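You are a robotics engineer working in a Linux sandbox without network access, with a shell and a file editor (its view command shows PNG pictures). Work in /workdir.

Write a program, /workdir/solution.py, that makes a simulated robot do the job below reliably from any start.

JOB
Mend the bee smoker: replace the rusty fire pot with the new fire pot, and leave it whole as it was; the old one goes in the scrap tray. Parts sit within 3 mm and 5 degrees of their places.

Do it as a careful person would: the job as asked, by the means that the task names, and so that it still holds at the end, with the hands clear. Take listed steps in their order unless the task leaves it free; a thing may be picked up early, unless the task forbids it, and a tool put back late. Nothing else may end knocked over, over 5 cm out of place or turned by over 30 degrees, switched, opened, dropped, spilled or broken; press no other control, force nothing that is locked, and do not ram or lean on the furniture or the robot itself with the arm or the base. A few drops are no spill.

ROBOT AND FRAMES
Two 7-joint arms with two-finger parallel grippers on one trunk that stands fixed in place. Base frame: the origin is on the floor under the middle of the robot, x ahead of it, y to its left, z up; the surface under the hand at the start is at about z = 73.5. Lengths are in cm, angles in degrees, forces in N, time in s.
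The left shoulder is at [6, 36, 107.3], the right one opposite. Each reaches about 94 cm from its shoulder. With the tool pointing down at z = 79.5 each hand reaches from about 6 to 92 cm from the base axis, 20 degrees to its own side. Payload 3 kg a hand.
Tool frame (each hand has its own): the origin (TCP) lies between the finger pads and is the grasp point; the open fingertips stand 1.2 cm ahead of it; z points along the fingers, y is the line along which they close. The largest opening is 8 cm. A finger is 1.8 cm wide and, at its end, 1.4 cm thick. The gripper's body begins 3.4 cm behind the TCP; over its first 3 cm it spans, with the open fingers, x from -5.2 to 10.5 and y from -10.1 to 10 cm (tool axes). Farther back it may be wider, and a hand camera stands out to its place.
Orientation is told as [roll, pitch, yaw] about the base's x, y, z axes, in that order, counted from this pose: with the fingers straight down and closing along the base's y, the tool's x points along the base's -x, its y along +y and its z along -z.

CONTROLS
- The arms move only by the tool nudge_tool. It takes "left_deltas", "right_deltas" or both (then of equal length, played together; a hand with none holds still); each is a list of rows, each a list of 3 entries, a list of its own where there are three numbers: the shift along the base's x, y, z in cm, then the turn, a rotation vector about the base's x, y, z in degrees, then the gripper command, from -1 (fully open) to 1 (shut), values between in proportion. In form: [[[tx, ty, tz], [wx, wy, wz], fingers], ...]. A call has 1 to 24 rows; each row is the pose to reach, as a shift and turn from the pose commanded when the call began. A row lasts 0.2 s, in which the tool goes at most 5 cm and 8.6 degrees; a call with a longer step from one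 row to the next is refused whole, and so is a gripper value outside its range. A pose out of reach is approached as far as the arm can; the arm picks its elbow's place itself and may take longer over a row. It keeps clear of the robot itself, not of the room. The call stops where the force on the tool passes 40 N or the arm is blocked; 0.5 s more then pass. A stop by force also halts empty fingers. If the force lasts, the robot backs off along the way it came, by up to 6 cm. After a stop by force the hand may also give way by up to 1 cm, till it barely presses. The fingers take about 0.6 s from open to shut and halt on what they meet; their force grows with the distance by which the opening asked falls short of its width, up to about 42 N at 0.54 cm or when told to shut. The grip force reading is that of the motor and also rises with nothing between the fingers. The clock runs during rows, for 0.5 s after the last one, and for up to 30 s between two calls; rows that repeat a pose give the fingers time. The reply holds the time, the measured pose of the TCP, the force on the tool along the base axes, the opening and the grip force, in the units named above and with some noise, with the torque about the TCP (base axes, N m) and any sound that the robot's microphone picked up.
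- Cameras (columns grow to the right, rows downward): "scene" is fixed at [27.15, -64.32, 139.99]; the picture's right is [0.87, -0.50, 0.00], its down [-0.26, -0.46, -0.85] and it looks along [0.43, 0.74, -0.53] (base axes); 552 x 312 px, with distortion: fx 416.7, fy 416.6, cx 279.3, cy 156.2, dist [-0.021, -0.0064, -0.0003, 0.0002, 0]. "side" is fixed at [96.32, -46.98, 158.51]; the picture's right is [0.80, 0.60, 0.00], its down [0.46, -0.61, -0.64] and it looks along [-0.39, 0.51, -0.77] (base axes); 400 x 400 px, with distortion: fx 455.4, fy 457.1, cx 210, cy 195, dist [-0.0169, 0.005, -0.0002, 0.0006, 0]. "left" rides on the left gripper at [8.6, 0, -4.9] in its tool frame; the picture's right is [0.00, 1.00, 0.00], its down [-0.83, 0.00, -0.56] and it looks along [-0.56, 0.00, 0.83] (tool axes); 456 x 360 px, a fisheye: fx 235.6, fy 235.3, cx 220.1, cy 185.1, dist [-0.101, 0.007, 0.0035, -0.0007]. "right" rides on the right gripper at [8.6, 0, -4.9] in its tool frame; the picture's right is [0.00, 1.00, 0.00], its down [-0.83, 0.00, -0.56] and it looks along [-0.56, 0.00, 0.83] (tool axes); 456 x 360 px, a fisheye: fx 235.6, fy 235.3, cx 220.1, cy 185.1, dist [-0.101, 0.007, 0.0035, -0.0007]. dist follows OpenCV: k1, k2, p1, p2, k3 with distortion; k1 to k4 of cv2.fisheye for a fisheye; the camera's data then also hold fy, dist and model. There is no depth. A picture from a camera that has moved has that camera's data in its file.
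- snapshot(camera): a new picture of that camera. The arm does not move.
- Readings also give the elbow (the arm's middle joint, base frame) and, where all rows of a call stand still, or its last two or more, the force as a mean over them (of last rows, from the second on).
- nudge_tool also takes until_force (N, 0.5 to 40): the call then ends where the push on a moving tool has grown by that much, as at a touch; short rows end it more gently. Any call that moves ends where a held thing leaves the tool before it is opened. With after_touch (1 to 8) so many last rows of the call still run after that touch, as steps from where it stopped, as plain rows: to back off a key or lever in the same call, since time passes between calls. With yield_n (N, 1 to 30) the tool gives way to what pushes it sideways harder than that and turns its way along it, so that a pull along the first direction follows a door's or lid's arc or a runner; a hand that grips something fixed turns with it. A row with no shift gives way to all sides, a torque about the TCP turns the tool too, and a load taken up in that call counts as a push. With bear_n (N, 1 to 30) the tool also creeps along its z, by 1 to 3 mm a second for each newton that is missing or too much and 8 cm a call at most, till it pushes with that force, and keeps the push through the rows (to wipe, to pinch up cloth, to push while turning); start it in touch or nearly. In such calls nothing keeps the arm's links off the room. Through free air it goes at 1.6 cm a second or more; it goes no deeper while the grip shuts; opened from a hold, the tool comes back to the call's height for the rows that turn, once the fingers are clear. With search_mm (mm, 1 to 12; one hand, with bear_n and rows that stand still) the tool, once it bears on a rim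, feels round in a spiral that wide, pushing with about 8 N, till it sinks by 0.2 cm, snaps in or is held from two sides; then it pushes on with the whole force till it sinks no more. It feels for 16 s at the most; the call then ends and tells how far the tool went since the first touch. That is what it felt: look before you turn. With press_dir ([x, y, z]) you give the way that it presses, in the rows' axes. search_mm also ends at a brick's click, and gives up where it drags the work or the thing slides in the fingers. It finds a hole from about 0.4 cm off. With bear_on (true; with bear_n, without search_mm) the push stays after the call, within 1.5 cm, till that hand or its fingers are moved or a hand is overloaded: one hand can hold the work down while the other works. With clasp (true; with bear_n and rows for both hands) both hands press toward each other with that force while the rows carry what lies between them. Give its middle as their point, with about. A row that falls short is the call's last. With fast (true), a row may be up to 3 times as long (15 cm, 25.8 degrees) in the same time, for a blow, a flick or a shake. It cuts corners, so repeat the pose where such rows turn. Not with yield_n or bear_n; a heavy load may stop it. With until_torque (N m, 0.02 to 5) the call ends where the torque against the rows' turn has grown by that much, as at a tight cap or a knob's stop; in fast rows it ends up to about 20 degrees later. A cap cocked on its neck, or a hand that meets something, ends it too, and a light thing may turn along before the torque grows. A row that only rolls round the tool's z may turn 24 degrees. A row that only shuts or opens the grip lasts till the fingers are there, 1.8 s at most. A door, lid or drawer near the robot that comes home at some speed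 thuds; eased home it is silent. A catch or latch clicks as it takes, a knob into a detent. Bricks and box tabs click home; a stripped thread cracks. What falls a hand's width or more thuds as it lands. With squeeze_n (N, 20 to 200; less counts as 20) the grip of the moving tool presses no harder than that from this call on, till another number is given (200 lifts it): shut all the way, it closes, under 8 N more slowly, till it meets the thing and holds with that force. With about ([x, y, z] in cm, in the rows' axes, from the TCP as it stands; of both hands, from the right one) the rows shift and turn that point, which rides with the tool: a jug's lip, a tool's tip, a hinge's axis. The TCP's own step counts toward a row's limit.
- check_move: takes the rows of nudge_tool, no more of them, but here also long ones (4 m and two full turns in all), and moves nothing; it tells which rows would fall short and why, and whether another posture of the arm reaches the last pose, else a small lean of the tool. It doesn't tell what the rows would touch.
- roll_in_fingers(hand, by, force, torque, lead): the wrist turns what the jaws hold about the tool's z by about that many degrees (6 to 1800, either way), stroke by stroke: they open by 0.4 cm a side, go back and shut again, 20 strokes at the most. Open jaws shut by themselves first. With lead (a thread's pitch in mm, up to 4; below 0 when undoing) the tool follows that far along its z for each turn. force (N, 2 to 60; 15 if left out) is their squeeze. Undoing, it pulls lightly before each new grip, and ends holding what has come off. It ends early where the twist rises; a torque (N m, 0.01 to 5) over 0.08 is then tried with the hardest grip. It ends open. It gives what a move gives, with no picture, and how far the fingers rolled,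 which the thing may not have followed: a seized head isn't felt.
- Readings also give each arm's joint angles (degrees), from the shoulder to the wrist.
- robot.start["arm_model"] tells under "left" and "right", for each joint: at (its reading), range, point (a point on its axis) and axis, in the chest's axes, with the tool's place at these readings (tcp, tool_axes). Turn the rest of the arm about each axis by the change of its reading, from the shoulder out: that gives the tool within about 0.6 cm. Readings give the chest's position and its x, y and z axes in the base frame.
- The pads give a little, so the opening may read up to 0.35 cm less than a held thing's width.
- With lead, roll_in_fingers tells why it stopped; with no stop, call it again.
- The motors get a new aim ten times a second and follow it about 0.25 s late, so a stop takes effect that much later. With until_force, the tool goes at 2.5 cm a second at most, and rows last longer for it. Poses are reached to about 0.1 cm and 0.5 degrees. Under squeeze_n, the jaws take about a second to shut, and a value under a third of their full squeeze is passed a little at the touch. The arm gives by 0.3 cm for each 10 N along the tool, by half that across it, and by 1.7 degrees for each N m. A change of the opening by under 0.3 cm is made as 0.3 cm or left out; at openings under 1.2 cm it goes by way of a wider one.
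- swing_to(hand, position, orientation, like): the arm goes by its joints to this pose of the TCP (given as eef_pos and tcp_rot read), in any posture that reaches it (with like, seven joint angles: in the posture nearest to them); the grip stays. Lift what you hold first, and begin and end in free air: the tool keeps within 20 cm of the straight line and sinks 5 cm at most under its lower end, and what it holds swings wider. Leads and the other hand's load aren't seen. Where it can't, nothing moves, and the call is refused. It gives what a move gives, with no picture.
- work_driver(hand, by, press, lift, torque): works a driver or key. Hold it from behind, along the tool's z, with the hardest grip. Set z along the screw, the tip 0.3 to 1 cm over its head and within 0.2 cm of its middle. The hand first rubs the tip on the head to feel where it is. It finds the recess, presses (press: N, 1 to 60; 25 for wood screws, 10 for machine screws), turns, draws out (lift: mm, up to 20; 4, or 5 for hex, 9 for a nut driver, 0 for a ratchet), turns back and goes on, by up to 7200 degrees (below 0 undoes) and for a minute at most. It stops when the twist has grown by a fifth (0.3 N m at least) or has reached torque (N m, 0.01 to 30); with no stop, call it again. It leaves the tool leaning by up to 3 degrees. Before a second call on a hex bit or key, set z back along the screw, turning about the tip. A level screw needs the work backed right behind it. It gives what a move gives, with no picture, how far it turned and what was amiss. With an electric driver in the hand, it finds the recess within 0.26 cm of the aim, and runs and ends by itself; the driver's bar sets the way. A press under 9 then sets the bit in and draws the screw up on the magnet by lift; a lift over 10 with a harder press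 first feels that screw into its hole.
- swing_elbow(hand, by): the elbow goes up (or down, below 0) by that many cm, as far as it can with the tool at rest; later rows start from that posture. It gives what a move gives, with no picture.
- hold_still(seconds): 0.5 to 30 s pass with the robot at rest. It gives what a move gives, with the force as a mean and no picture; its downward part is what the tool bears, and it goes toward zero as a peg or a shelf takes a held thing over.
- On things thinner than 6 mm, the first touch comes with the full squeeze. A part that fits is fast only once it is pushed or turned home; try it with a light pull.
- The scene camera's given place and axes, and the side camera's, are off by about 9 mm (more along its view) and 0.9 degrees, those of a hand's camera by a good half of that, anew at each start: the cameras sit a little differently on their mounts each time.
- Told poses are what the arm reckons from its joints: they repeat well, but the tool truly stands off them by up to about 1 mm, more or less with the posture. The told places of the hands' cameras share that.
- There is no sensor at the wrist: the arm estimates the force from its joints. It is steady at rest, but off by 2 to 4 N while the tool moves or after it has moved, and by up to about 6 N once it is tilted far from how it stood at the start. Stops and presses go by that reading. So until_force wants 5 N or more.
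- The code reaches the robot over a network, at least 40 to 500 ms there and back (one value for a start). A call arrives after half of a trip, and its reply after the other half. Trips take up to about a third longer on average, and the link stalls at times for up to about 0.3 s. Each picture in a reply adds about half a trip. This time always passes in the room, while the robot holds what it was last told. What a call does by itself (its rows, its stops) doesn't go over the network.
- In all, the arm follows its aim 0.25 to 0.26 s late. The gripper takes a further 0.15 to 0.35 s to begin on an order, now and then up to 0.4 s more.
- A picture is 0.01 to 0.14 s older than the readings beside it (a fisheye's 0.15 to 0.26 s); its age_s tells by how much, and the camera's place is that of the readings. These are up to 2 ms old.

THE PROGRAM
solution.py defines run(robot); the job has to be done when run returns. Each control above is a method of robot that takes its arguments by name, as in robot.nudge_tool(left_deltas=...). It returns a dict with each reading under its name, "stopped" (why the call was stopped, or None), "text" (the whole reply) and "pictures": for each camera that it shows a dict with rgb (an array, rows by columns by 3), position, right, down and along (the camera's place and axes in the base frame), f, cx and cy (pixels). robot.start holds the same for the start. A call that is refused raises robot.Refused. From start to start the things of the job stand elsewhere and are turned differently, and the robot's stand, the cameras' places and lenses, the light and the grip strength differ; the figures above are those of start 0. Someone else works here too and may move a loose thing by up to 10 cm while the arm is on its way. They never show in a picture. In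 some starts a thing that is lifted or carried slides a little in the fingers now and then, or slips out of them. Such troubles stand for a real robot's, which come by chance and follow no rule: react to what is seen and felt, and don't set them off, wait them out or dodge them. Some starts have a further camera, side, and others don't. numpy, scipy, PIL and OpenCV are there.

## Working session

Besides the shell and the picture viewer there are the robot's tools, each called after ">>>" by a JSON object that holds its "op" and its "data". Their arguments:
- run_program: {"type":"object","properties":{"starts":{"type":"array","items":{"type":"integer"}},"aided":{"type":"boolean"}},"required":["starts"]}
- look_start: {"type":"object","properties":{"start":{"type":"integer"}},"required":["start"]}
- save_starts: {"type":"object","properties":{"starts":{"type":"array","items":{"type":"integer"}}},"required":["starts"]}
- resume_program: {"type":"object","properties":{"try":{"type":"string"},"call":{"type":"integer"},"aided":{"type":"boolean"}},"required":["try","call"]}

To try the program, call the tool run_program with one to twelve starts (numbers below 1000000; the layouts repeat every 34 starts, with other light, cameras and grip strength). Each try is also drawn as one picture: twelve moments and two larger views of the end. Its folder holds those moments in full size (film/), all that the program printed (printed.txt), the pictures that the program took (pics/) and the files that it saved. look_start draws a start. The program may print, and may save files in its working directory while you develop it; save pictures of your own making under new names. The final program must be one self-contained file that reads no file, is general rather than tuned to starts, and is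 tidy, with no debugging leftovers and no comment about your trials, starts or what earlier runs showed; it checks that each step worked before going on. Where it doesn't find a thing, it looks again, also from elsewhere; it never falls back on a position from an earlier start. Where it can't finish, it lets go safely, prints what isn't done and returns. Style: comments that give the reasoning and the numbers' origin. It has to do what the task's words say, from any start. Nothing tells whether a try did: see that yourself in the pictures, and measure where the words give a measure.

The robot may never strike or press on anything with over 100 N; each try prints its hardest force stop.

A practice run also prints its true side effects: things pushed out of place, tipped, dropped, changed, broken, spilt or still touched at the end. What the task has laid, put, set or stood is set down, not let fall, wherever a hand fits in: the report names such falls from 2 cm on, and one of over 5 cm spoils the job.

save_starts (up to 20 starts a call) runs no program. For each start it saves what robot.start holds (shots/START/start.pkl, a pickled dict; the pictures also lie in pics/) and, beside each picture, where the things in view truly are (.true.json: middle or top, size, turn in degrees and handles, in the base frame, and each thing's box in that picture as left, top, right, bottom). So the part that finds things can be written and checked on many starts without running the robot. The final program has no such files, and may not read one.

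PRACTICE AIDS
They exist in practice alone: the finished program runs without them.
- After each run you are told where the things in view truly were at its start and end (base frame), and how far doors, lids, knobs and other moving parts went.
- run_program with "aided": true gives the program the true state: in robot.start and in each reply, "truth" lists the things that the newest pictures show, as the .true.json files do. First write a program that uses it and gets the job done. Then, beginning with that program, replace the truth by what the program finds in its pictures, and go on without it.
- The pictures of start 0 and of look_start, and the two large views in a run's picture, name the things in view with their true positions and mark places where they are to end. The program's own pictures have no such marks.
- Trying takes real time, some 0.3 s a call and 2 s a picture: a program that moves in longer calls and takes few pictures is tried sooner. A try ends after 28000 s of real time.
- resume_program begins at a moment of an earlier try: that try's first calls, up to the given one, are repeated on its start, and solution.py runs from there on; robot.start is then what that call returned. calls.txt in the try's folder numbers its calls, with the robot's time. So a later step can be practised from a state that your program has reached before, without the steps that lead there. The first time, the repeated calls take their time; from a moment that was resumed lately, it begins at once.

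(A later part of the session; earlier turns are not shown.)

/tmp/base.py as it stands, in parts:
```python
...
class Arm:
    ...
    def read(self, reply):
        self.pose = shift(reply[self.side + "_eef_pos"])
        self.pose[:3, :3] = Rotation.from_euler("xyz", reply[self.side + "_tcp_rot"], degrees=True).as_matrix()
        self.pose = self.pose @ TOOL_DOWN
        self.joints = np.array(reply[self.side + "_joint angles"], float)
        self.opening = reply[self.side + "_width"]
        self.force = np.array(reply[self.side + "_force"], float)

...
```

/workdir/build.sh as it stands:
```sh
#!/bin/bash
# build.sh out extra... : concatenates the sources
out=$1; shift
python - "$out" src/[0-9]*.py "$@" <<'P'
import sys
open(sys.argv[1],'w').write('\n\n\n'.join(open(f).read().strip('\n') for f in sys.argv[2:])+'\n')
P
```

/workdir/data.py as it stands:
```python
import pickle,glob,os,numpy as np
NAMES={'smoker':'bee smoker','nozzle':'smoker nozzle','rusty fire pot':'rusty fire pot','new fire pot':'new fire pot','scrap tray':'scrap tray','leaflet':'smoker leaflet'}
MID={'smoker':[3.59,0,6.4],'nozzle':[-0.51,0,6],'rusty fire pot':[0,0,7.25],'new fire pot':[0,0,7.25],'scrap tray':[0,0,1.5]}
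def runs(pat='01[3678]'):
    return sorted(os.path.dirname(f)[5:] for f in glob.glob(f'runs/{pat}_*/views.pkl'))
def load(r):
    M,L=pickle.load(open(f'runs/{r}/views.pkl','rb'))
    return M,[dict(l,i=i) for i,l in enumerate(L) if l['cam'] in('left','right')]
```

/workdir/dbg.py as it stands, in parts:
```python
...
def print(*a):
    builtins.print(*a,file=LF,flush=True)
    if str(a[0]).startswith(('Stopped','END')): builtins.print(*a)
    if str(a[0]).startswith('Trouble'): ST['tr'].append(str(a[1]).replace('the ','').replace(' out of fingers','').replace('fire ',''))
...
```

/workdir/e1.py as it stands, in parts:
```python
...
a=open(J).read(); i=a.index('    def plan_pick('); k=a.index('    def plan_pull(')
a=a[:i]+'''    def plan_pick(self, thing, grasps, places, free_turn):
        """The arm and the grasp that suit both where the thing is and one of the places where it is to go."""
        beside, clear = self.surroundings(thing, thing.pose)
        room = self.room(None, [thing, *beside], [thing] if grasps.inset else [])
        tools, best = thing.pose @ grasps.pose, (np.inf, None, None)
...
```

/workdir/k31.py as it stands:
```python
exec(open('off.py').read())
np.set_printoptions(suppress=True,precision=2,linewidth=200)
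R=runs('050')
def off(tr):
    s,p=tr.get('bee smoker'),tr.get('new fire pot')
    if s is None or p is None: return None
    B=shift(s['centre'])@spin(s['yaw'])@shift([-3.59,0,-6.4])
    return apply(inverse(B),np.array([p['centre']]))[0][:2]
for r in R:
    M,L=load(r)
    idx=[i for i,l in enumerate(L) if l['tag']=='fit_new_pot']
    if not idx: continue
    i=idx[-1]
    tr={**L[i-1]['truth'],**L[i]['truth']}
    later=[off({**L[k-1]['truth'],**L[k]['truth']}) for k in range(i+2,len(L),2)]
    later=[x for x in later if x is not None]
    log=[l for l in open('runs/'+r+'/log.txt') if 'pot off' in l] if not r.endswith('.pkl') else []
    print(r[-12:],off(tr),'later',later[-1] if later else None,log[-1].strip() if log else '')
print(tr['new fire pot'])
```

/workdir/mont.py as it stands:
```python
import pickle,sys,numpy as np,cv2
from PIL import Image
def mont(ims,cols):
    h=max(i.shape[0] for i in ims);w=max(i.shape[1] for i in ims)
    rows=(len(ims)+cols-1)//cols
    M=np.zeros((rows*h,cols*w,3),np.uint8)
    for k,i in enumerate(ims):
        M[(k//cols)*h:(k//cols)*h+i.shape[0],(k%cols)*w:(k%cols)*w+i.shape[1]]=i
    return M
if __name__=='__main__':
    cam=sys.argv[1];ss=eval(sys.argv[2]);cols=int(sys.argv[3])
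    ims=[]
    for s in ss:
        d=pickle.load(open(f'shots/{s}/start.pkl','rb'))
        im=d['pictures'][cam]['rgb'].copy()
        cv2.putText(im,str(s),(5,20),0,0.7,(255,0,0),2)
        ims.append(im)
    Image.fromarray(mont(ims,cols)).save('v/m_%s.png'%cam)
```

```bash
cd /workdir && export OMP_NUM_THREADS=1 OPENBLAS_NUM_THREADS=1 && sed -i "s/^R=.*/R=runs('051')/" k31.py k33.py; python k31.py; python k33.py; for s in 149 115 146 138; do echo == $s; tail -n 14 runs/051_start$s/log.txt; done; grep -n -B6 -A6 "met something" runs/051_start138/log.txt | head -40
```

```text
051_start104 [-0.02  0.04] later [-0.02  0.04] pot off [-0.01  0.1 ] True
051_start106 [-0.05  0.03] later [0.09 0.  ] pot off [-0.1   0.03] True
051_start110 [-0.01 -0.15] later [-0.01 -0.15] pot off [-0.   -0.08] True
051_start115 [ 0.14 -0.07] later [ 0.14 -0.13] pot off [ 0.05 -0.12] True
051_start119 [ 0.01 -0.13] later [ 0.15 -0.01] pot off [ 0.03 -0.06] True
051_start121 [0.09 0.1 ] later [-0.01  0.1 ] pot off [0.01 0.05] True
051_start127 [0.12 0.01] later [0.12 0.01] pot off [0.12 0.01] True
051_start131 [-0.02  0.07] later [ 0.05 -0.  ] pot off [0.03 0.03] True
051_start138 [0.21 0.06] later [0.11 0.1 ] pot off [0.05 0.11] True
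051_start146 [ 0.19 -0.08] later [-0.03 -0.09] pot off [ 0.04 -0.05] True
051_start149 [ 0.01 -0.12] later [ 0.1  -0.16] pot off [ 0.04 -0.09] True
051_start153 [0.01 0.04] later [0.01 0.04] pot off [0.04 0.05] True
{'name': 'new fire pot', 'centre': [68.0, 0.3, 81.2], 'size': [5.9, 5.9, 14.5], 'yaw': -43.0, 'tilt': 0, 'foot_top_z': [73.9, 88.4]}
051_start104 r hover [-0.37 -0.05] tilt 0 end [-0.46 -0.02] smoker moved [0. 0.] pot rel [0. 0.] toolz [-0.01  0.01 -1.  ] tooly [-0.5  -0.87] 22
051_start106 l hover [-0.54 -0.01] tilt 1 end [-0.41 -0.05] smoker moved [-0.22  0.02] pot rel [ 0.14 -0.03] toolz [ 0.1   0.19 -0.98] tooly [-0.88  0.48] 22
051_start110 r hover [-0.46  0.09] tilt 0 end [-0.49 -0.01] smoker moved [-0.  0.] pot rel [0. 0.] toolz [-0.18  0.11 -0.98] tooly [-0.49 -0.87] 22
051_start115 r hover [-0.46  0.05] tilt 0 end [-0.46 -0.02] smoker moved [-0.09  0.04] pot rel [ 0.   -0.06] toolz [-0.01 -0.   -1.  ] tooly [ 0.49 -0.87] 22
051_start119 l hover [-0.48 -0.02] tilt 0 end [-0.43  0.04] smoker moved [-0.14 -0.18] pot rel [0.14 0.12] toolz [-0.  0. -1.] tooly [-0.86  0.5 ] 36
051_start121 l hover [-0.41  0.1 ] tilt 0 end [-0.51 -0.1 ] smoker moved [0. 0.] pot rel [-0.1  0. ] toolz [-0.01 -0.   -1.  ] tooly [-0.  1.] 22
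051_start127 r hover [-0.46 -0.01] tilt 1 end [-0.46 -0.01] smoker moved [-0.08 -0.05] pot rel [ 0. -0.] toolz [-0.3   0.29 -0.91] tooly [-0.71 -0.71] 36
051_start131 l hover [-0.51  0.14] tilt 0 end [-0.44  0.07] smoker moved [-0.07  0.07] pot rel [ 0.07 -0.07] toolz [-0.01  0.   -1.  ] tooly [0.87 0.49] 36
051_start138 l hover [-0.49 -0.11] tilt 0 end [-0.46 -0.02] smoker moved [ 0. -0.] pot rel [-0.09  0.03] toolz [ 0.2  -0.   -0.98] tooly [0. 1.] 22
051_start146 l hover [-0.53  0.01] tilt 1 end [-0.53  0.01] smoker moved [0. 0.] pot rel [-0.22 -0.01] toolz [ 0.2  -0.06 -0.98] tooly [0.25 0.97] 22
051_start149 r hover [-0.5  -0.04] tilt 0 end [-0.5  -0.04] smoker moved [-0.09  0.04] pot rel [ 0.09 -0.04] toolz [-0. -0. -1.] tooly [ 0.5  -0.86] 36
051_start153 l hover [-0.52 -0.  ] tilt 0 end [-0.43  0.04] smoker moved [-0.13  0.05] pot rel [-0.  0.] toolz [ 0.  0. -1.] tooly [-0.71  0.7 ] 36
[-0.48  0.01 -0.47 -0.01 -0.07 -0.    0.   -0.01  0.09  0.03]
[0.05 0.07 0.03 0.04 0.07 0.06 0.1  0.05 0.04 0.04]
start [-0.45 -0.   17.5 ] [0.04 0.03 0.  ] {'name': 'smoker nozzle', 'centre': [67.6, -0.3, 91.0], 'size': [9.2, 8.0, 12.0], 'yaw': -115.0, 'tilt': 0, 'foot_top_z': [85.0, 97.0]}
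[[ 1.    0.04  0.53 -0.17 -0.11  0.13]
 [ 0.04  1.    0.1   0.3  -0.01 -0.47]
 [ 0.53  0.1   1.    0.1  -0.74  0.01]
 [-0.17  0.3   0.1   1.   -0.18 -0.89]
 [-0.11 -0.01 -0.74 -0.18  1.    0.06]
 [ 0.13 -0.47  0.01 -0.89  0.06  1.  ]]
== 149
Trouble: the nozzle has been moved
regroup  [call 133 t 292 view 52]
      locate leaflet 0.78 share 0.55 col 0.53 n 331 [106.3 -14.1  86.8] 0
put_nozzle_on  [call 138 t 301 view 54]
   pick nozzle right (0, 2.28)
      push 22 z 96.06 [1.0, 0.1, -0.4] True
      call 155 t 340.9  ['heard: snap']
      push 36 z 95.81 [-8.0, -2.8, 34.1] False
      after 95.8 [-4.5, -1.9, 23.4] 2.3
      after 95.8 [-3.4, -1.5, 16.9] 2.3
   nozzle off [0.14 0.03 0.13] [-0.78  1.34  0.37] True
      locate scrap tray 0.57 share 0.67 col 0.13 n 61 [71.7 13.8 75. ] 0
Done: the rusty fire pot is in the scrap tray, the new one is in the can, and the nozzle is back on.
END nozzle [-0.06 -0.04  0.1 ] yaw 0.0 tilt 1 cpu 69 ['rusty pot slipped', 'rusty pot slipped', 'nozzle has been moved']
== 115
put_nozzle_on  [call 109 t 237 view 40]
   pick nozzle right (0, 2.28)
      OFF look view 41 nozzle  [-1.48  0.38  0.2 ] yaw 1.3 tilt 3 believed 0.0
Trouble: the nozzle has been moved
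regroup  [call 113 t 246 view 42]
put_nozzle_on  [call 118 t 254 view 44]
   pick nozzle right (0, 2.28)
      call 134 t 286.8 stopped in row 20 (right hand): the force on the tool changed by as much as was asked; the ['heard: snap']
      push 22 z 95.71 [1.6, 0.0, 4.2] True
      after 95.66 [2.7, -0.5, 1.6] 3.8
      after 101.67 [1.3, -0.5, 1.6] 3.8
   nozzle off [0.07 0.09 0.04] [-0.59  0.69  0.47] True
Done: the rusty fire pot is in the scrap tray, the new one is in the can, and the nozzle is back on.
END nozzle [-0.02 -0.02  0.  ] yaw 1.0 tilt 1 cpu 54 ['nozzle has been moved']
== 146
   pick rusty fire pot left (0, 5.84)
fit_new_pot  [call 64 t 162 view 28]
   pick new fire pot right (0, 5.84)
   pot off [ 0.04 -0.05] True
put_nozzle_on  [call 84 t 211 view 34]
   pick nozzle left (12, 2.28)
      locate nozzle 0.70 share 0.66 col 0.16 n 297 [83.8 15.1 79.5] 0
      call 102 t 260.7 stopped in row 20 (left hand): the force on the tool changed by as much as was asked; the  ['heard: snap']
      push 22 z 95.69 [-0.4, -1.3, -0.1] True
      after 95.69 [-1.0, -1.9, -0.7] 3.82
      after 101.74 [-1.6, 0.2, 1.7] 3.82
   nozzle off [0.16 0.   0.1 ] [-0.47 -0.07  0.35] True
Done: the rusty fire pot is in the scrap tray, the new one is in the can, and the nozzle is back on.
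END nozzle [-0.09  0.01  0.  ] yaw 1.0 tilt 1 cpu 46 []
== 138
scrap_old_pot  [call 77 t 160 view 34]
   pick rusty fire pot right (0, 5.84)
fit_new_pot  [call 93 t 192 view 40]
   pick new fire pot right (0, 5.84)
   pot off [0.05 0.11] True
put_nozzle_on  [call 111 t 229 view 46]
   pick nozzle left (12, 2.28)
      call 133 t 277.9  ['heard: snap']
      push 22 z 95.78 [3.1, -4.1, 21.1] False
      after 95.76 [4.2, -5.6, 15.6] 2.31
      after 95.77 [4.6, -5.7, 11.4] 2.31
   nozzle off [ 0.03 -0.    0.04] [-0.23 -0.2   0.04] True
Done: the rusty fire pot is in the scrap tray, the new one is in the can, and the nozzle is back on.
END nozzle [-0.02 -0.02  0.  ] yaw 1.0 tilt 0 cpu 62 ['nozzle met something before it stood', 'rusty pot slipped']
1-survey  [call 0 t 0 view 2]
2-take_nozzle_off  [call 19 t 38 view 12]
3-      call 34 t 80.0  ['heard: pop']
4-park nozzle [call 38 t 84 view 18]
5-   lower 1.55
6:Trouble: the nozzle met something before it stood
7-regroup  [call 46 t 102 view 20]
8-      locate leaflet 0.66 share 0.49 col 0.39 n 334 [95.4  1.1 86.8] 0
9-      OFF look view 21 scrap tray  [0.08 0.26 0.01] yaw 0.1 tilt 0 believed 0.0
10-park nozzle [call 49 t 104 view 22]
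11-scrap_old_pot  [call 58 t 121 view 26]
12-   pick rusty fire pot right (0, 5.84)
--
27-      call 133 t 277.9  ['heard: snap']
28-      push 22 z 95.78 [3.1, -4.1, 21.1] False
29-      after 95.76 [4.2, -5.6, 15.6] 2.31
30-      after 95.77 [4.6, -5.7, 11.4] 2.31
31-   nozzle off [ 0.03 -0.    0.04] [-0.23 -0.2   0.04] True
32-Done: the rusty fire pot is in the scrap tray, the new one is in the can, and the nozzle is back on.
33:END nozzle [-0.02 -0.02  0.  ] yaw 1.0 tilt 0 cpu 62 ['nozzle met something before it stood', 'rusty pot slipped']
```

```bash
cd /workdir && export OMP_NUM_THREADS=1 OPENBLAS_NUM_THREADS=1 && sed -n 36,60p runs/051_start138/calls.txt | cut -c1-260; cat > k36.py <<'P'
exec(open('off.py').read())
np.set_printoptions(suppress=True,precision=2,linewidth=200)
M,L=load('051_start138')
for k in range(16,28):
    l=L[k]; t=l['truth'].get('smoker nozzle')
    print(k,l['n'],l['tag'],l['cam'],t and (t['centre'],t['tilt'],t['yaw'],t['foot_top_z']), l['things']['nozzle'][0][:3,3], l['things']['nozzle'][1], {s:(a['pose'][:3,3].round(2),a['opening']) for s,a in l['arms'].items()})
P
python k36.py
```

```text
36 80.2 s snapshot
37 82.8 s nudge_tool
38 84.2 s nudge_tool
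39 88.7 s nudge_tool
40 95.6 s nudge_tool
41 95.7 s snapshot
42 95.8 s snapshot
43 97.9 s nudge_tool
44 99.7 s nudge_tool
45 100.9 s nudge_tool
46 102.4 s nudge_tool
47 103.8 s nudge_tool
48 104.1 s snapshot
49 104.2 s snapshot
50 112.1 s nudge_tool
51 112.2 s snapshot
52 112.3 s snapshot
53 114.5 s nudge_tool
54 117.0 s nudge_tool
55 119.0 s nudge_tool
56 120.8 s nudge_tool
57 121.0 s snapshot
58 121.1 s snapshot
59 126.9 s nudge_tool
60 130.6 s nudge_tool
16 35 take_nozzle_off left ([72.7, -8.9, 93.6], 2, -70.0, [87.5, 99.8]) [72.98 -9.43 87.62] left {'left': (array([ 73.4 , -10.44,  98.38]), 2.31), 'right': (array([ 75.42, -16.8 ,  87.91]), 0.0)}
17 36 take_nozzle_off right ([72.7, -8.9, 93.6], 2, -70.0, [87.4, 99.8]) [72.98 -9.43 87.62] left {'left': (array([ 73.4 , -10.44,  98.38]), 2.31), 'right': (array([ 75.42, -16.8 ,  87.91]), 0.0)}
18 41 park left ([71.7, 18.4, 82.3], 0, -60.0, [76.3, 88.4]) [71.9  18.08 76.36] left {'left': (array([72.58, 17.02, 87.08]), 2.31), 'right': (array([ 50.48, -36.81, 110.23]), 7.99)}
19 42 park right ([71.7, 18.5, 82.3], 0, -60.0, [76.3, 88.4]) [71.9  18.08 76.36] left {'left': (array([72.58, 17.02, 87.08]), 2.31), 'right': (array([ 50.48, -36.81, 110.23]), 7.99)}
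20 48 regroup left ([72.4, 18.1, 81.0], 1, -63.0, [74.9, 87.0]) [72.07 18.02 76.47] left {'left': (array([72.7 , 16.93, 87.19]), 2.18), 'right': (array([ 50.47, -36.83, 110.24]), 7.99)}
21 49 regroup right ([72.4, 18.1, 81.0], 1, -63.0, [74.9, 87.0]) [72.07 18.02 76.47] left {'left': (array([72.7 , 16.93, 87.19]), 2.18), 'right': (array([ 50.47, -36.83, 110.24]), 7.99)}
22 51 park left ([71.7, 18.3, 82.3], 0, -61.0, [76.3, 88.3]) [71.88 17.95 76.36] left {'left': (array([71.95, 17.2 , 88.52]), 2.18), 'right': (array([ 50.47, -36.83, 110.24]), 7.99)}
23 52 park right ([71.7, 18.3, 82.3], 0, -61.0, [76.3, 88.3]) [71.88 17.95 76.36] left {'left': (array([71.95, 17.2 , 88.52]), 2.18), 'right': (array([ 50.47, -36.83, 110.24]), 7.99)}
24 57 park left ([71.9, 18.5, 79.5], 0, -61.0, [73.5, 85.5]) [72.09 18.15 73.5 ] None {'left': (array([72.11, 17.28, 91.77]), 3.76), 'right': (array([ 50.47, -36.82, 110.24]), 7.99)}
25 58 park right ([71.9, 18.5, 79.5], 0, -61.0, [73.5, 85.5]) [72.09 18.15 73.5 ] None {'left': (array([72.11, 17.28, 91.77]), 3.76), 'right': (array([ 50.47, -36.82, 110.24]), 7.99)}
26 61 scrap_old_pot left ([71.9, 18.5, 79.5], 0, -61.0, [73.5, 85.5]) [72.04 18.08 73.5 ] None {'left': (array([ 49.95,  37.05, 110.44]), 7.99), 'right': (array([72.66, -8.71, 93.81]), 7.99)}
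27 62 scrap_old_pot right ([71.9, 18.5, 79.5], 0, -61.0, [73.5, 85.5]) [72.04 18.08 73.5 ] None {'left': (array([ 49.95,  37.05, 110.44]), 7.99), 'right': (array([72.66, -8.71, 93.81]), 7.99)}
```

```bash
cd /workdir && ./build.sh solution.py && python lint.py solution.py; awk 'length>120' solution.py; wc -l solution.py; grep -n -i -E "truth|open\(|pickle|debug|trial|start [0-9]|earlier run" solution.py; cat src/20_kin.py src/25_cam.py src/45_eyes.py
```

```text
unused def run
1651 solution.py
882:    """The few poses that fit the colours best: out of the many given, and then bettered by trial and error."""
890:        trials = pivots @ shift(twists[..., :3]) @ turn(twists[..., 3:]) @ inverse(pivots) @ poses[:, None]
891:        scores = likeness(trials.reshape(-1, 4, 4)).reshape(len(poses), -1)
892:        poses = trials[np.arange(len(poses)), scores.argmax(1)]
# ---------------------------------------------------------------- the arms' geometry

def hand_balls(opening, inward):
    """Balls (x, y, z, radius) that cover a hand in its tool frame; sizes from the task and from its pictures."""
    balls = [(0, s * (opening / 2 + y), z, r) for s in (-1, 1)
             for y, z, r in ((0.7, 0.3, 0.9), (0.8, -0.9, 1.0), (1.4, -2.2, 1.3))]           # fingers
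    balls += [(x, y, -4.6, 1.3) for x in (-1, 1) for y in np.linspace(-9, 9, 13)]            # face of the body
    balls += [(0, y, z, 3.2) for y in np.linspace(-7.4, 7.4, 7) for z in (-6.8, -8.6)]       # body
    balls += [(-4.1, y, z, 1.4) for y in (-1, 1) for z in (-6.1, -8.2)]                      # box on its back
    balls += [(9.1, 0, -5.9, 2.2), (6.6, 0, -7.8, 1.2), (4.6, 0, -9.2, 1.2)]                 # camera and stick
    balls += [(0, 0, z, 4.9) for z in (-12.5, -16, -20, -24.5)]                              # flange, last joint
    balls += [(x, -6.3 * inward, -12.3, 2.8) for x in (-1.4, 1.4)]                           # its handle
    balls += [(0, 6.5 * inward, -11.3, 2.0)]                                                 # cable
    return np.array(balls, float)


class Chain:
    """Kinematics of one arm, from the model that the robot gives."""

    def __init__(self, start, side):
        model = start["arm_model"][side]
        chest = shift(start["chest position"])
        chest[:3, :3] = np.array(start["chest axes"]).T
        self.zero = np.array(model["at"], float)
        self.axes = unit(np.array(model["axis"]) @ chest[:3, :3].T)
        self.points = apply(chest, np.array(model["point"], float))
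        self.low, self.high = np.array(model["range"], float).T
        tool = shift(model["tcp"])
        tool[:3, :3] = Rotation.from_matrix(np.array(model["tool_axes"]).T).as_matrix()
        self.tool = chest @ tool
        self.shoulder = self.points[0]
        self.inward = -np.sign(self.shoulder[1])            # the sense of a turn toward the other arm
        self.cross = np.cross(np.eye(3), self.axes[:, None, :])

    def forward(self, joints):
        """The tool's pose, and a point and the axis of each joint."""
        angle = np.radians(joints - self.zero)[..., None, None]
        rot, offset, points, axes = np.eye(3), np.zeros(joints.shape[:-1] + (3,)), [], []
        for i, k in enumerate(self.cross):
            points.append(rot @ self.points[i] + offset)
            rot = rot @ (np.eye(3) + np.sin(angle[..., i, :, :]) * k + (1 - np.cos(angle[..., i, :, :])) * (k @ k))
            offset = points[-1] - rot @ self.points[i]
            axes.append(rot @ self.axes[i])
        pose = shift(offset)
        pose[..., :3, :3] = rot
        return pose @ self.tool, np.stack(points, -2), np.stack(axes, -2)

    def follow(self, joints, path):
        """Joint angles along a path, and how far the tool stays behind it (cm, with 3 degrees counted as 1 cm).

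        The robot takes the least joint motion for each step, and so does this, hence both get the same elbow.
        """
        joints = np.broadcast_to(joints, path.shape[1:-2] + (7,))
        track, lag = [], []
        for goal in path:
            for _ in range(8):
                pose, points, axes = self.forward(joints)
                error = np.concatenate([(place_of(goal) - place_of(pose)) / 100,
                                        np.radians(rotvec_between(pose, goal))], -1)
                behind = 100 * norm(error[..., :3]) + np.degrees(norm(error[..., 3:])) / 3
                if behind.max() < 0.05:
                    break
                jac = np.concatenate([np.cross(axes, place_of(pose)[..., None, :] - points) / 100, axes], -1)
                step = jac @ np.linalg.solve(np.swapaxes(jac, -1, -2) @ jac + 3e-5 * np.eye(6), error[..., None])
                joints = np.clip(joints + np.clip(np.degrees(step[..., 0]), -25, 25), self.low, self.high)
            track.append(joints)
            lag.append(behind)
        return np.array(track), np.array(lag)

    def slack(self, joints):
        """Degrees left to the nearest joint limit. The arm is at full stretch with its elbow at 27 degrees."""
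        return np.minimum(np.minimum(joints - self.low, self.high - joints).min(-1), joints[..., 3] - 27)

    def balls(self, joints, opening):
        """Centres and radii of balls that cover the arm from the elbow on."""
        pose, points, axes = self.forward(joints)
        hand = hand_balls(opening, self.inward)
        elbow, wrist, aside = points[..., 3, :], points[..., 5, :], axes[..., 5, :] * self.inward
        back = axes[..., 4, :] * np.sign(self.axes[4] @ (self.points[3] - self.points[5]))
        # The forearm reaches the wrist by a yoke on one side, which stands 13 cm off its axis.
        links = [(wrist, 5.6), (wrist + 7.2 * aside, 6.2), (wrist + 8 * back + 6.5 * aside, 5.6),
                 (wrist + 15 * back + 3.5 * aside, 6.2), (wrist + 22 * back, 6.5), (wrist + 30 * back, 7.0),
                 (elbow + 4 * aside, 8.0), (elbow - 4 * aside, 8.0)]
        centres = np.concatenate([apply(pose, hand[:, :3]), np.stack([c for c, _ in links], -2)], -2)
        return centres, np.concatenate([hand[:, 3], [r for _, r in links]])

    def to_polar(self, pose):
        """A tool pose as reach, bearing and height from the shoulder, then lean (two numbers) and roll.

        Ways that are straight in these numbers suit the joints. Roll is counted so that it stays in the last
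        joint's range, whose middle lies 45 degrees inward; the hand turns the long way round where it must.
        """
        offset = place_of(pose) - self.shoulder
        angle = bearing(offset)
        rest = spin(-angle) @ pose @ TOOL_DOWN
        lean = unit(np.cross(UP, rest[..., :3, 2])) * tilt_of(rest)[..., None]
        roll = bearing((turn(-lean) @ rest)[..., :3, 0])
        roll = 45 * self.inward + wrap(roll - 45 * self.inward)
        return np.stack([norm(offset[..., :2]), angle, offset[..., 2], lean[..., 0], lean[..., 1], roll], -1)

    def from_polar(self, polar):
        reach, angle, height, lean_x, lean_y, roll = np.moveaxis(np.asarray(polar, float), -1, 0)
        return (shift(self.shoulder) @ spin(angle) @ shift(np.stack([reach, 0 * reach, height], -1))
                @ turn(np.stack([lean_x, lean_y, 0 * reach], -1)) @ spin(roll) @ TOOL_DOWN)


def camera_pose(picture):
    pose = shift(picture["position"])
    pose[:3, :3] = Rotation.from_matrix(np.array([picture[k] for k in ("right", "down", "along")]).T).as_matrix()
    return pose


# ---------------------------------------------------------------- knowing where the things are

BENCH_MIDDLE = np.array([68.0, 0.0, BENCH])   # the middle of what both arms reach

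# How well a pose fits some views: the share of the outline's points in sight that lie on an edge, how far the
# colours agree (-1 to 1), and both in one number. True poses have a merit of about 1, false ones mostly under 0.7.
Fit = namedtuple("Fit", "merit share colour seen local doubt")


class Scene:
    """The things of the job, with their poses kept up to date from pictures."""

    def __init__(self):
        self.smoker, self.nozzle, self.tray, self.leaflet = make_smoker(), make_nozzle(), make_tray(), make_leaflet()
        self.old_pot, self.new_pot = make_pot("rusty fire pot", True), make_pot("new fire pot", False)
        self.things = [self.smoker, self.leaflet, self.tray, self.nozzle, self.old_pot, self.new_pot]
        self.nozzle.put(NOWHERE @ lift(NOZZLE_SEAT), self.smoker, fast=True)
        self.old_pot.put(NOWHERE @ lift(CAN_FLOOR), self.smoker, flat=True)
        self.not_bench = None

    def map_bench(self, views):
        """Notes the places that are not bench: beyond its edges, or under things that the job has no use for."""
        xs, ys = np.arange(20, 122, 2), np.arange(-84, 85, 2)
        grid = box(xs, ys, [BENCH])
        votes = sum(view.shows(grid, self.things) * (
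            colour_likeness(sample(view.shade, view.pixels(grid)[None])[0], "bench") - 0.25) for view in views)
        covered = ndimage.binary_fill_holes(self.footprints().query(grid[:, :2])[0].reshape(len(xs), -1) < 3)
        bench = ndimage.median_filter((votes.reshape(len(xs), -1) > 0) | covered, 5, mode="constant")
        self.not_bench = cKDTree(grid[~bench.ravel(), :2])

    def footprints(self, without=None):
        return cKDTree(np.concatenate([apply(t.pose, t.skin)[:, :2] for t in self.things if t is not without]))

    def in_can(self, thing):
        spot = place_of(inverse(self.smoker.pose) @ thing.pose)
        return norm(spot[:2]) < 2 and abs(spot[2]) < 2 and tilt_of(thing.pose) < 10

    def in_tray(self, thing):
        """Whether all of it is within the tray's walls and it reaches down to the floor."""
        skin = apply(inverse(self.tray.pose) @ thing.pose, thing.skin)
        return (np.abs(skin[:, :2]).max(0) < (9.6, 6.6)).all() and abs(skin[:, 2].min() - TRAY_FLOOR) < 1

    def lay(self, thing, pose, flat=False):
        """Notes a loose thing's pose. If that is about upright and about on a floor, it stands flat there."""
        thing.put(pose, flat=flat)
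        in_can, in_tray = thing.grasps and self.in_can(thing), thing.grasps and self.in_tray(thing)
        floor = BENCH + (CAN_FLOOR if in_can else TRAY_FLOOR if in_tray else 0)
        if tilt_of(pose) < 10 and pose[2, 3] < floor + 1.5:
            thing.put(shift([*place_of(pose)[:2], floor]) @ spin(bearing(pose[:3, 0])),
                      self.smoker if in_can else None, flat=True)

    def fit(self, views, likeness, thing, start, doubt, reach):
        thing.local = start
        seen, found = align(views, {thing: doubt}, self.things, reach)[thing]
        colour = likeness(thing.pose[None])[0]
        return Fit(found / (seen + 20) + colour / 2, found / max(seen, 1), colour, seen, thing.local, doubt)

    def guesses(self, thing, near, within, standing):
        """The poses in which the thing may have come to rest round a place, as sets with their doubts."""
        def poses(*turns, **options):
            return resting(thing, turns_of(*turns), near, within, **options)
        all_round = np.arange(0, 360, 30)
        if thing in (self.old_pot, self.new_pot):
            yield poses([0], spacing=1.2), SLID
            if not standing:
                yield poses(np.arange(0, 360, 20), [90]), SLID
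                yield poses(np.arange(0, 360, 20), [90], height=1), LOOSE       # it may lean on the tray
        else:
            yield poses(np.arange(-40, 41, 10) if thing is self.leaflet else all_round), SLID
            if thing is self.nozzle and not standing:
                for rests in (NOZZLE_RESTS[:2], NOZZLE_RESTS[2:]):
                    yield np.concatenate([poses(all_round, [tilt], [roll]) for tilt, roll in rests]), SLID
                yield poses(all_round, [100], np.arange(-120, 121, 60)), LOOSE
                yield resting(thing, turns_of(all_round, [0, 25], all_round), place_of(self.smoker.pose), 6,
                              CAN_RIM), LOOSE                                   # fallen back on the can

    def twins(self, pose):
        """The nozzle turned about the line to its spout, which leaves the cone's colours much the same; only edges
        tell where the knob is. First in each way that it rests on the bench, then in any way."""
        line = np.array([2 * UP, SPOUT])
        foot, spout = apply(pose, line)
        for tilt, roll in NOZZLE_RESTS:
            rest = spin(tilt, axis=1) @ spin(roll) @ lift(-2)
            rest = spin(bearing(spout - foot) - bearing(apply(rest, line)[1])) @ rest
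            yield shift([*foot[:2], BENCH - apply(rest, self.nozzle.skin)[:, 2].min()]) @ rest, SLID
        for angle in range(20, 360, 40):
            yield pose @ lift(2) @ turn(angle * unit(SPOUT - 2 * UP)) @ lift(-2), LOOSE

    def overlaps(self, thing, poses):
        """Whether a part would have its middle within 2 cm of another thing; all three are thicker than that."""
        middles = apply(poses, thing.middle[None])[:, 0]
        others = [t for t in self.things if thing.grasps and t is not thing and not t.lost]
        return np.any([np.zeros(len(poses))] + [solid.over_planes(apply(inverse(t.pose), middles)).max(-1) < 2
                                                for t in others for solid in t.solids], 0)

    def spottiness(self, views, pose):
        """How strongly the views show a pot's air holes: three rows, 0.9 cm apart, from 2.4 cm over its foot."""
        heights = np.arange(1.95, 4.6, 0.9 / 4)
        wall, wave = apply(pose, np.stack([ring(POT_RADIUS, z) for z in heights])), np.exp(2j * np.pi * heights / 0.9)
        return sum(abs(wave @ sample(view.shade, view.pixels(wall))[..., 0] @ view.shows(wall.mean(0), self.things))
                   for view in views)

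    def locate(self, views, thing, near=BENCH_MIDDLE, within=99, standing=False):
        """Hunts for a loose thing. Gives the best fit, and leaves the thing there."""
        likeness, others = Likeness(views, thing, self.things), self.footprints(thing)
        pots, flip = (self.old_pot, self.new_pot), lift(POT_HEIGHT) @ spin(180, axis=1)
        starts = [(pose, doubt) for poses, doubt in self.guesses(thing, near, within, standing) if len(poses)
                  for pose in hunt(lambda p, step=1: likeness(p, step) - self.overlaps(thing, p), thing, poses, doubt)]
        if not thing.lost:
            starts.append((thing.pose, SLID if thing.flat else LOOSE))
        if thing in pots:
            starts += [(pose @ flip, doubt) for pose, doubt in starts if tilt_of(pose) > 45]
            if not any(pot.holder is self.smoker for pot in pots if pot is not thing):
                starts.append((self.smoker.pose @ lift(CAN_FLOOR), SLID))

        def attempt(pose, doubt):
            self.lay(thing, pose)
            thing.put(thing.pose)
            fit = self.fit(views, likeness, thing, thing.local, doubt, 1.2)
            # A thing touches the bench unless another one props it up, and a known way to rest wins a near tie.
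            skin = apply(thing.pose, thing.skin)
            propped, height = others.query(skin[:, :2])[0].min() < 1, skin[:, 2].min() - BENCH
            odd = 0.15 * max(-height, 0 if propped else height) + (doubt is LOOSE) * (0.03 if propped else 0.08)
            return fit._replace(merit=fit.merit - odd)
        best = max((attempt(*start) for start in starts), key=lambda fit: fit.merit)
        if thing is self.nozzle and best.colour > 0.2 and (best.share < 0.8 or best.doubt is LOOSE):
            best = max([best] + [attempt(*twin) for twin in self.twins(best.local)], key=lambda fit: fit.merit)
        self.lay(thing, best.local, best.doubt is SLID)
        if thing in pots and tilt_of(thing.pose) > 45:      # its two ends look much alike, but for the air holes
            thing.local = max(thing.local, thing.local @ flip, key=lambda pose: self.spottiness(views, pose))
        return best

    def measure(self, views, thing):
        """Measures a thing where it was: first as if untouched, then as if shifted. Says whether it is there."""
        likeness, start = Likeness(views, thing, self.things), thing.local
        doubt = np.array(GRIPPED if thing.held else SLID if thing.flat else LOOSE)
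        best = self.fit(views, likeness, thing, start, doubt / 10, 0.25)
        if best.seen < 30:                              # too little of it shows to tell either way
            return True
        # What doesn't fit in the hand may have swung about the line between the pads.
        swings = np.arange(-90, 91, 12) if thing.held and best.merit < 0.65 else []
        # A near tie counts as untouched; but the nozzle's turn hardly shows in the merit, so that is fitted freely.
        margin = -0.03 if thing is self.nozzle and thing.standing else 0.03
        for pose in [start] + [spin(angle, axis=1) @ start for angle in swings]:
            fit = self.fit(views, likeness, thing, pose, doubt, 1.2)
            best = fit if fit.merit > best.merit + margin else best
        thing.local = best.local
        if best.share < 0.7 and best.merit < 0.8 and not thing.held:
            kept = thing.pose, thing.holder, thing.fast, thing.flat
            fit = self.locate(views, thing, thing.centre, 7, thing.standing)
            if fit.merit > best.merit + 0.12:
                best = fit
            else:
                thing.put(*kept)
        return best.merit > (0.42 if thing.held else 0.55) or best.share > 0.6      # a hand hides much of its load

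    def gone(self, views, thing):
        """Whether the views show that a thing is no longer where it was."""
        start = thing.local
        fit = self.fit(views, Likeness(views, thing, self.things), thing, start, np.array(SLID) / 10, 0.25)
        thing.local = start
        return fit.seen > 30 and fit.share < 0.35 and fit.colour < -0.1
```

```bash
cd /workdir && cat src/40_vision.py
```

```text
# ---------------------------------------------------------------- measuring in pictures
# Only the hand cameras are used: they can be brought near, and their errors of mounting can be measured.

# How far a pose may be off, in cm along x, y, z and in degrees about them.
SLID = (2.0, 2.0, 0.01, 0.05, 0.05, 8.0)
LOOSE = (1.5, 1.5, 1.0, 8.0, 8.0, 8.0)
GRIPPED = (0.4, 0.06, 0.5, 1.5, 6.0, 1.5)     # in the tool's axes: flat pads let it swing about y, not much else
MOUNTED = (0.5, 0.5, 0.5, 0.6, 0.6, 0.6)      # a hand camera, from the task


def colour_likeness(shade, colour):
    """From 0 to 1: how well these shades (see COLOURS) fit a colour."""
    low, high = np.array(COLOURS[colour], np.float32).T
    inside = np.minimum(shade - low, high - shade) / np.float32([0.3, 0.07, 0.08]) + 0.5
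    likeness = np.clip(np.minimum(np.minimum(inside[..., 0], inside[..., 1]), inside[..., 2]), 0, 1)
    return np.maximum(likeness, colour_likeness(shade, "jet")) if colour == "black" else likeness


def sample(image, pixels):
    pixels = pixels.astype(np.float32)
    return cv2.remap(image, pixels, None, cv2.INTER_LINEAR, borderMode=cv2.BORDER_REPLICATE)


class View:
    """A picture of a hand camera, and where the robot stood in it."""

    def __init__(self, picture, arm, arms):
        self.arm, self.tool = arm, arm.pose
        self.focus, self.centre = np.array([picture["f"], picture["fy"]]), np.array([picture["cx"], picture["cy"]])
        self.lens = [*picture["dist"][::-1], 1]
        rgb = cv2.GaussianBlur(picture["rgb"].astype(np.float32), (0, 0), 0.6)
        self.size = np.array(rgb.shape[1::-1])
        self.balls = [np.concatenate(both) for both in zip(*[a.balls() for a in arms])]
        outside = norm(self.balls[0] - place_of(self.pose)) > self.balls[1] + 1.6      # all but the camera itself
        self.balls = [b[outside] for b in self.balls]
        # The light wood of the bench, wherever it shows, is the reference for all colours.
        grid = box(np.arange(42, 100, 2), np.arange(-50, 51, 2), [BENCH])
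        bench = sample(rgb, self.pixels(grid)[None])[0][self.shows(grid, [])]
        wooden = (bench[:, 0] > 1.15 * bench[:, 2]) & (bench[:, 0] < 1.4 * bench[:, 1]) & (bench[:, 1] > 60)
        self.image = rgb / (np.median(bench[wooden], 0) if wooden.sum() > 20 else np.float32([185, 155, 110]))
        self.shade = np.log(self.image + 0.08) @ np.float32([[0, 1, 0], [1, -1, -1], [0, 0, 1]])

    @property
    def pose(self):
        return self.tool @ self.arm.mount

    def pixels(self, points):
        local = (points - place_of(self.pose)) @ self.pose[:3, :3]
        off_axis = np.hypot(local[..., 0], local[..., 1]) + 1e-9
        angle = np.arctan2(off_axis, local[..., 2])
        bent = angle * np.polyval(self.lens, np.minimum(angle, 1.3) ** 2)
        return self.centre + self.focus * local[..., :2] * (bent / off_axis)[..., None]

    def within(self, pixels):
        """Whether they lie in the picture and in the fisheye's circle, which is about 230 pixels in radius."""
        return (np.abs(pixels - self.size / 2) < self.size / 2 - 4).all(-1) & (norm(pixels - self.size / 2) < 220)

    def depth(self, rays, things):
        """How far the camera sees along these rays before the robot or one of the things is in the way."""
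        eye, (centres, radii) = place_of(self.pose), self.balls
        along = rays @ (centres - eye).T
        spare = radii ** 2 - norm(centres - eye) ** 2 + along ** 2
        far = np.where((spare > 0) & (along > 0), along - np.sqrt(np.abs(spare)), np.inf).min(-1)
        for thing in things:
            pose = thing.pose
            for solid in thing.solids:
                far = np.minimum(far, solid.distance((eye - place_of(pose)) @ pose[:3, :3], rays @ pose[:3, :3]))
        return far

    def shows(self, points, things):
        offsets = points - place_of(self.pose)
        return self.within(self.pixels(points)) & (self.depth(unit(offsets), things) > norm(offsets) - 0.1)

    def depth_map(self, things):
        """The same for every fourth pixel; 0 outside the fisheye's circle."""
        pixels = np.stack(np.meshgrid(*[np.arange(0, n, 4) for n in self.size]), -1)
        bent = (pixels - self.centre) / self.focus
        table = np.linspace(0, 1.3, 200)
        angle = np.interp(norm(bent), table * np.polyval(self.lens, table ** 2), table)[..., None]
        rays = np.concatenate([unit(bent) * np.sin(angle), np.cos(angle)], -1) @ self.pose[:3, :3].T
        far = np.minimum(self.depth(rays.reshape(-1, 3), things), 200).reshape(pixels.shape[:2])
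        return (far * self.within(pixels)).astype(np.float32)

    def edges(self, thing, things, reach):
        """Looks across the thing's outlines, this many cm each way, for edges that have its colour inside.

        Gives for each visible point of them its place, its normal and its pixels to the cm, and then the
        distance (cm) and the strength (0 to 1) of an edge at each step across.
        """
        pose, eye = thing.pose, place_of(self.pose)
        outlines = [patch.outline((eye - place_of(pose)) @ pose[:3, :3]) for patch in thing.outlines]
        which = np.concatenate([np.full(len(p), k) for k, (p, _) in enumerate(outlines)])
        points = apply(pose, np.concatenate([p for p, _ in outlines]))
        normals = np.concatenate([n for _, n in outlines]) @ pose[:3, :3].T
        seen = self.shows(points + 0.12 * normals - 0.3 * unit(points - eye), things)
        if seen.sum() < 3:
            return None
        points, normals, which = points[seen], normals[seen], which[seen]
        pixels = self.pixels(points)
        across = (self.pixels(points + 0.01 * normals) - pixels) / 0.01
        scale = norm(across)
        half = int(np.clip(reach * np.median(scale), 4, 45)) + 3
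        steps = np.arange(-half, half + 1)
        line = pixels[:, None] + steps[:, None] * unit(across)[:, None]
        colours, shades = sample(self.image, line), sample(self.shade, line)
        # An edge is a peak of the change in colour; a parabola through three steps places it between the pixels.
        slope = norm(colours[:, 2:] - colours[:, :-2])
        before, peak, after = slope[:, 1:-3], slope[:, 2:-2], slope[:, 3:-1]
        place = steps[3:-3] + np.clip((after - before) / (2 * (2 * peak - before - after) + 1e-6), -0.5, 0.5)
        strength = np.clip(peak / 0.15 - 0.3, 0, 1) * (peak > before) * (peak >= after) * self.within(line[:, 3:-3])
        for k, patch in enumerate(thing.outlines):
            if patch.colour is None or patch.mirror:
                strength[which == k] *= 0.4
            else:
                like = colour_likeness(shades[which == k], patch.colour)
                strength[which == k] *= np.clip(1.5 * (np.maximum(like[:, :-6], like[:, 1:-5])
                                                       - np.minimum(like[:, 5:-1], like[:, 6:])), 0.12, 1)
        return points, normals, scale, place / scale[:, None], strength


def nudged(pose, pivot, twist):
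    """The pose after a small shift and turn, told in the axes of the pivot and about its origin."""
    return pivot @ shift(twist[:3]) @ turn(twist[3:]) @ inverse(pivot) @ pose


def lever(pivot, points, normals):
    """How far the points go along their normals for each cm and degree of a twist about the pivot."""
    axes = pivot[:3, :3]
    return np.concatenate([normals @ axes, np.radians(np.cross(points - place_of(pivot), normals) @ axes)], -1)


def align(views, doubts, things, reach):
    """Shifts things, and cameras on their mounts, till the outlines lie on the edges of the views.

    doubts tells for each thing or arm how far it may be off. Edges count from `reach` cm off at first, and in
    the end only from a pixel or two. Gives for each thing how many points of outline are in sight, and how
    many of them found their edge.
    """
    column = {item: slice(6 * k, 6 * k + 6) for k, item in enumerate(doubts)}
    starts, pivots = {}, {}
    for item in doubts:
        starts[item] = pivots[item] = item.mount if isinstance(item, Arm) else item.local
        if isinstance(item, Thing):
            pivots[item] = np.eye(4) if item.held else shift(apply(item.local, item.grip[None])[0])
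    stiffness = 1 / np.concatenate(list(doubts.values())) ** 2
    twist = np.zeros(len(stiffness))
    # Each round is one step of least squares, in which the doubts pull back toward the poses of the beginning.
    for blur in np.concatenate([np.geomspace(reach, 0.06, int(4 + 8 * np.sqrt(reach))), [0.06]]):
        hessian, gradient = np.diag(stiffness), -stiffness * twist
        tally = {item: np.zeros(2) for item in doubts if isinstance(item, Thing)}
        for view in views:
            for thing in things:
                mover = thing.holder if thing.fast else thing
                found = view.edges(thing, things, 2.5 * blur) if mover in tally else None
                if found is None:
                    continue
                points, normals, scale, place, strength = found
                width = np.hypot(blur, 1.2 / scale)
                votes = strength * np.exp(-0.5 * (place / width[:, None]) ** 2)
                total = votes.sum(-1) + 1e-9
                # Neighbouring points share their errors, so it takes about eight to count as one.
                weight = total / (total + 0.25) / (8 * width ** 2 / 4)
                rows = np.zeros((len(points), len(twist)))
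                frame = np.eye(4) if mover.holder is None else mover.holder.pose
                rows[:, column[mover]] = lever(frame @ shift(twist[column[mover]][:3]) @ pivots[mover], points, normals)
                if view.arm in column:
                    rows[:, column[view.arm]] = -lever(view.pose, points, normals)
                hessian = hessian + rows.T @ (rows * weight[:, None])
                gradient = gradient + rows.T @ (weight * (votes * place).sum(-1) / total)
                tally[mover] += len(points), (total > 0.2).sum()
        twist += np.linalg.solve(hessian, gradient)
        for item in doubts:
            setattr(item, "mount" if isinstance(item, Arm) else "local",
                    nudged(starts[item], pivots[item], twist[column[item]]))
    return tally


class Likeness:
    """Tells how well the colours in some views bear out poses of a thing (and of what sits on it)."""

    def __init__(self, views, thing, things):
        group = [thing] + [t for t in things if t.holder is thing]
        self.patches = [(p, np.eye(4)) for p in thing.patches]
        self.patches += [(p, t.local) for t in group[1:] if t.fast for p in t.patches]
        self.views = [(v, v.depth_map([t for t in things if t not in group]),
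                       {p.colour: colour_likeness(v.shade, p.colour) for p, _ in self.patches}) for v in views]

    def __call__(self, poses, step=1):
        """From -1 to 1 for each pose; a view that has little of it in sight counts as 0. step leaves out spots."""
        if len(poses) > 8000:
            return np.concatenate([self(part, step) for part in np.array_split(poses, 2)])
        agreed, seen = np.zeros((2, len(self.views), len(poses)))
        for patch, local in self.patches:
            frames = (poses @ local).astype(np.float32)
            spots = apply(frames, patch.spots[::step].astype(np.float32))
            normals = patch.normals[::step].astype(np.float32) @ np.swapaxes(frames[:, :3, :3], 1, 2)
            for k, (view, depth, likeness) in enumerate(self.views):
                rays, pixels = spots - place_of(view.pose).astype(np.float32), view.pixels(spots)
                far = norm(rays)
                facing = -(rays * normals).sum(-1) / far
                weight = np.clip(2 * facing - 0.2, 0, 1) * (sample(depth, pixels / 4) > far - 1)
                if patch.mirror:
                    weight *= rays[..., 2] / far + 2 * facing * normals[..., 2] > 0.2
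                agreed[k] += (weight * (2 * sample(likeness[patch.colour], pixels) - 1)).sum(-1)
                seen[k] += weight.sum(-1)
        return (agreed / (seen + 4 / step)).mean(0)


def distinct(poses, scores, thing, count):
    """The best poses, leaving out each that is much like a better one."""
    marks = apply(poses, np.array([thing.middle, thing.patches[-1].spots.mean(0)]))
    chosen, scores = [], scores.copy()
    while len(chosen) < count and scores.max() > -9:
        chosen.append(np.argmax(scores))
        scores[norm(marks - marks[chosen[-1]]).max(-1) < 3.5] = -9
    return poses[chosen]


def hunt(likeness, thing, poses, doubt):
    """The few poses that fit the colours best: out of the many given, and then bettered by trial and error."""
    poses = poses[np.argsort(-likeness(poses, 5))[:2500]]
    poses = distinct(poses, likeness(poses), thing, 16)
    chance = np.random.default_rng(0)
    for share in (0.8, 0.6, 0.45, 0.3, 0.2):
        twists = chance.normal(size=(len(poses), 60, 6)) * doubt * (1, 1, 1, 1.6, 1.6, 1.6) * share
        twists[:, 0] = 0
        pivots = shift(apply(poses, thing.middle[None]))
        trials = pivots @ shift(twists[..., :3]) @ turn(twists[..., 3:]) @ inverse(pivots) @ poses[:, None]
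        scores = likeness(trials.reshape(-1, 4, 4)).reshape(len(poses), -1)
        poses = trials[np.arange(len(poses)), scores.argmax(1)]
    scores = scores.max(1)
    return list(distinct(poses, np.where(scores > scores.max() - 0.25, scores, -9), thing, 4))


def resting(thing, turns, near, within, height=0, spacing=2.2):
    """Poses of the thing, turned in these ways, round a place; its lowest point is this high over the bench."""
    places = box(np.arange(30, 118, spacing), np.arange(-66, 67, spacing), [BENCH + height])
    places = places[norm((places - near)[:, :2]) < within]
    turns = turns @ shift(-thing.middle)
    turns = lift(-apply(turns, thing.skin)[..., 2].min(-1)) @ turns
    return (shift(places)[:, None] @ turns).reshape(-1, 4, 4)


def turns_of(headings, tilts=(0,), rolls=(0,)):
    heading, tilt, roll = combinations(headings, tilts, rolls)
    return spin(heading) @ spin(tilt, axis=1) @ spin(roll)
```

```bash
cd /workdir && sed -i 's/and then bettered by trial and error\./and then bettered by random steps./; s/\btrials\b/variants/g' src/40_vision.py && ./build.sh solution.py && python lint.py solution.py; awk 'length>120' solution.py; grep -n "variants" solution.py; cp solution.py old/final_v3.py; md5sum solution.py
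```

```text
unused def run
890:        variants = pivots @ shift(twists[..., :3]) @ turn(twists[..., 3:]) @ inverse(pivots) @ poses[:, None]
891:        scores = likeness(variants.reshape(-1, 4, 4)).reshape(len(poses), -1)
892:        poses = variants[np.arange(len(poses)), scores.argmax(1)]
95c3b88e8af6863cdbfbcee5bad4b8b0  solution.py
```

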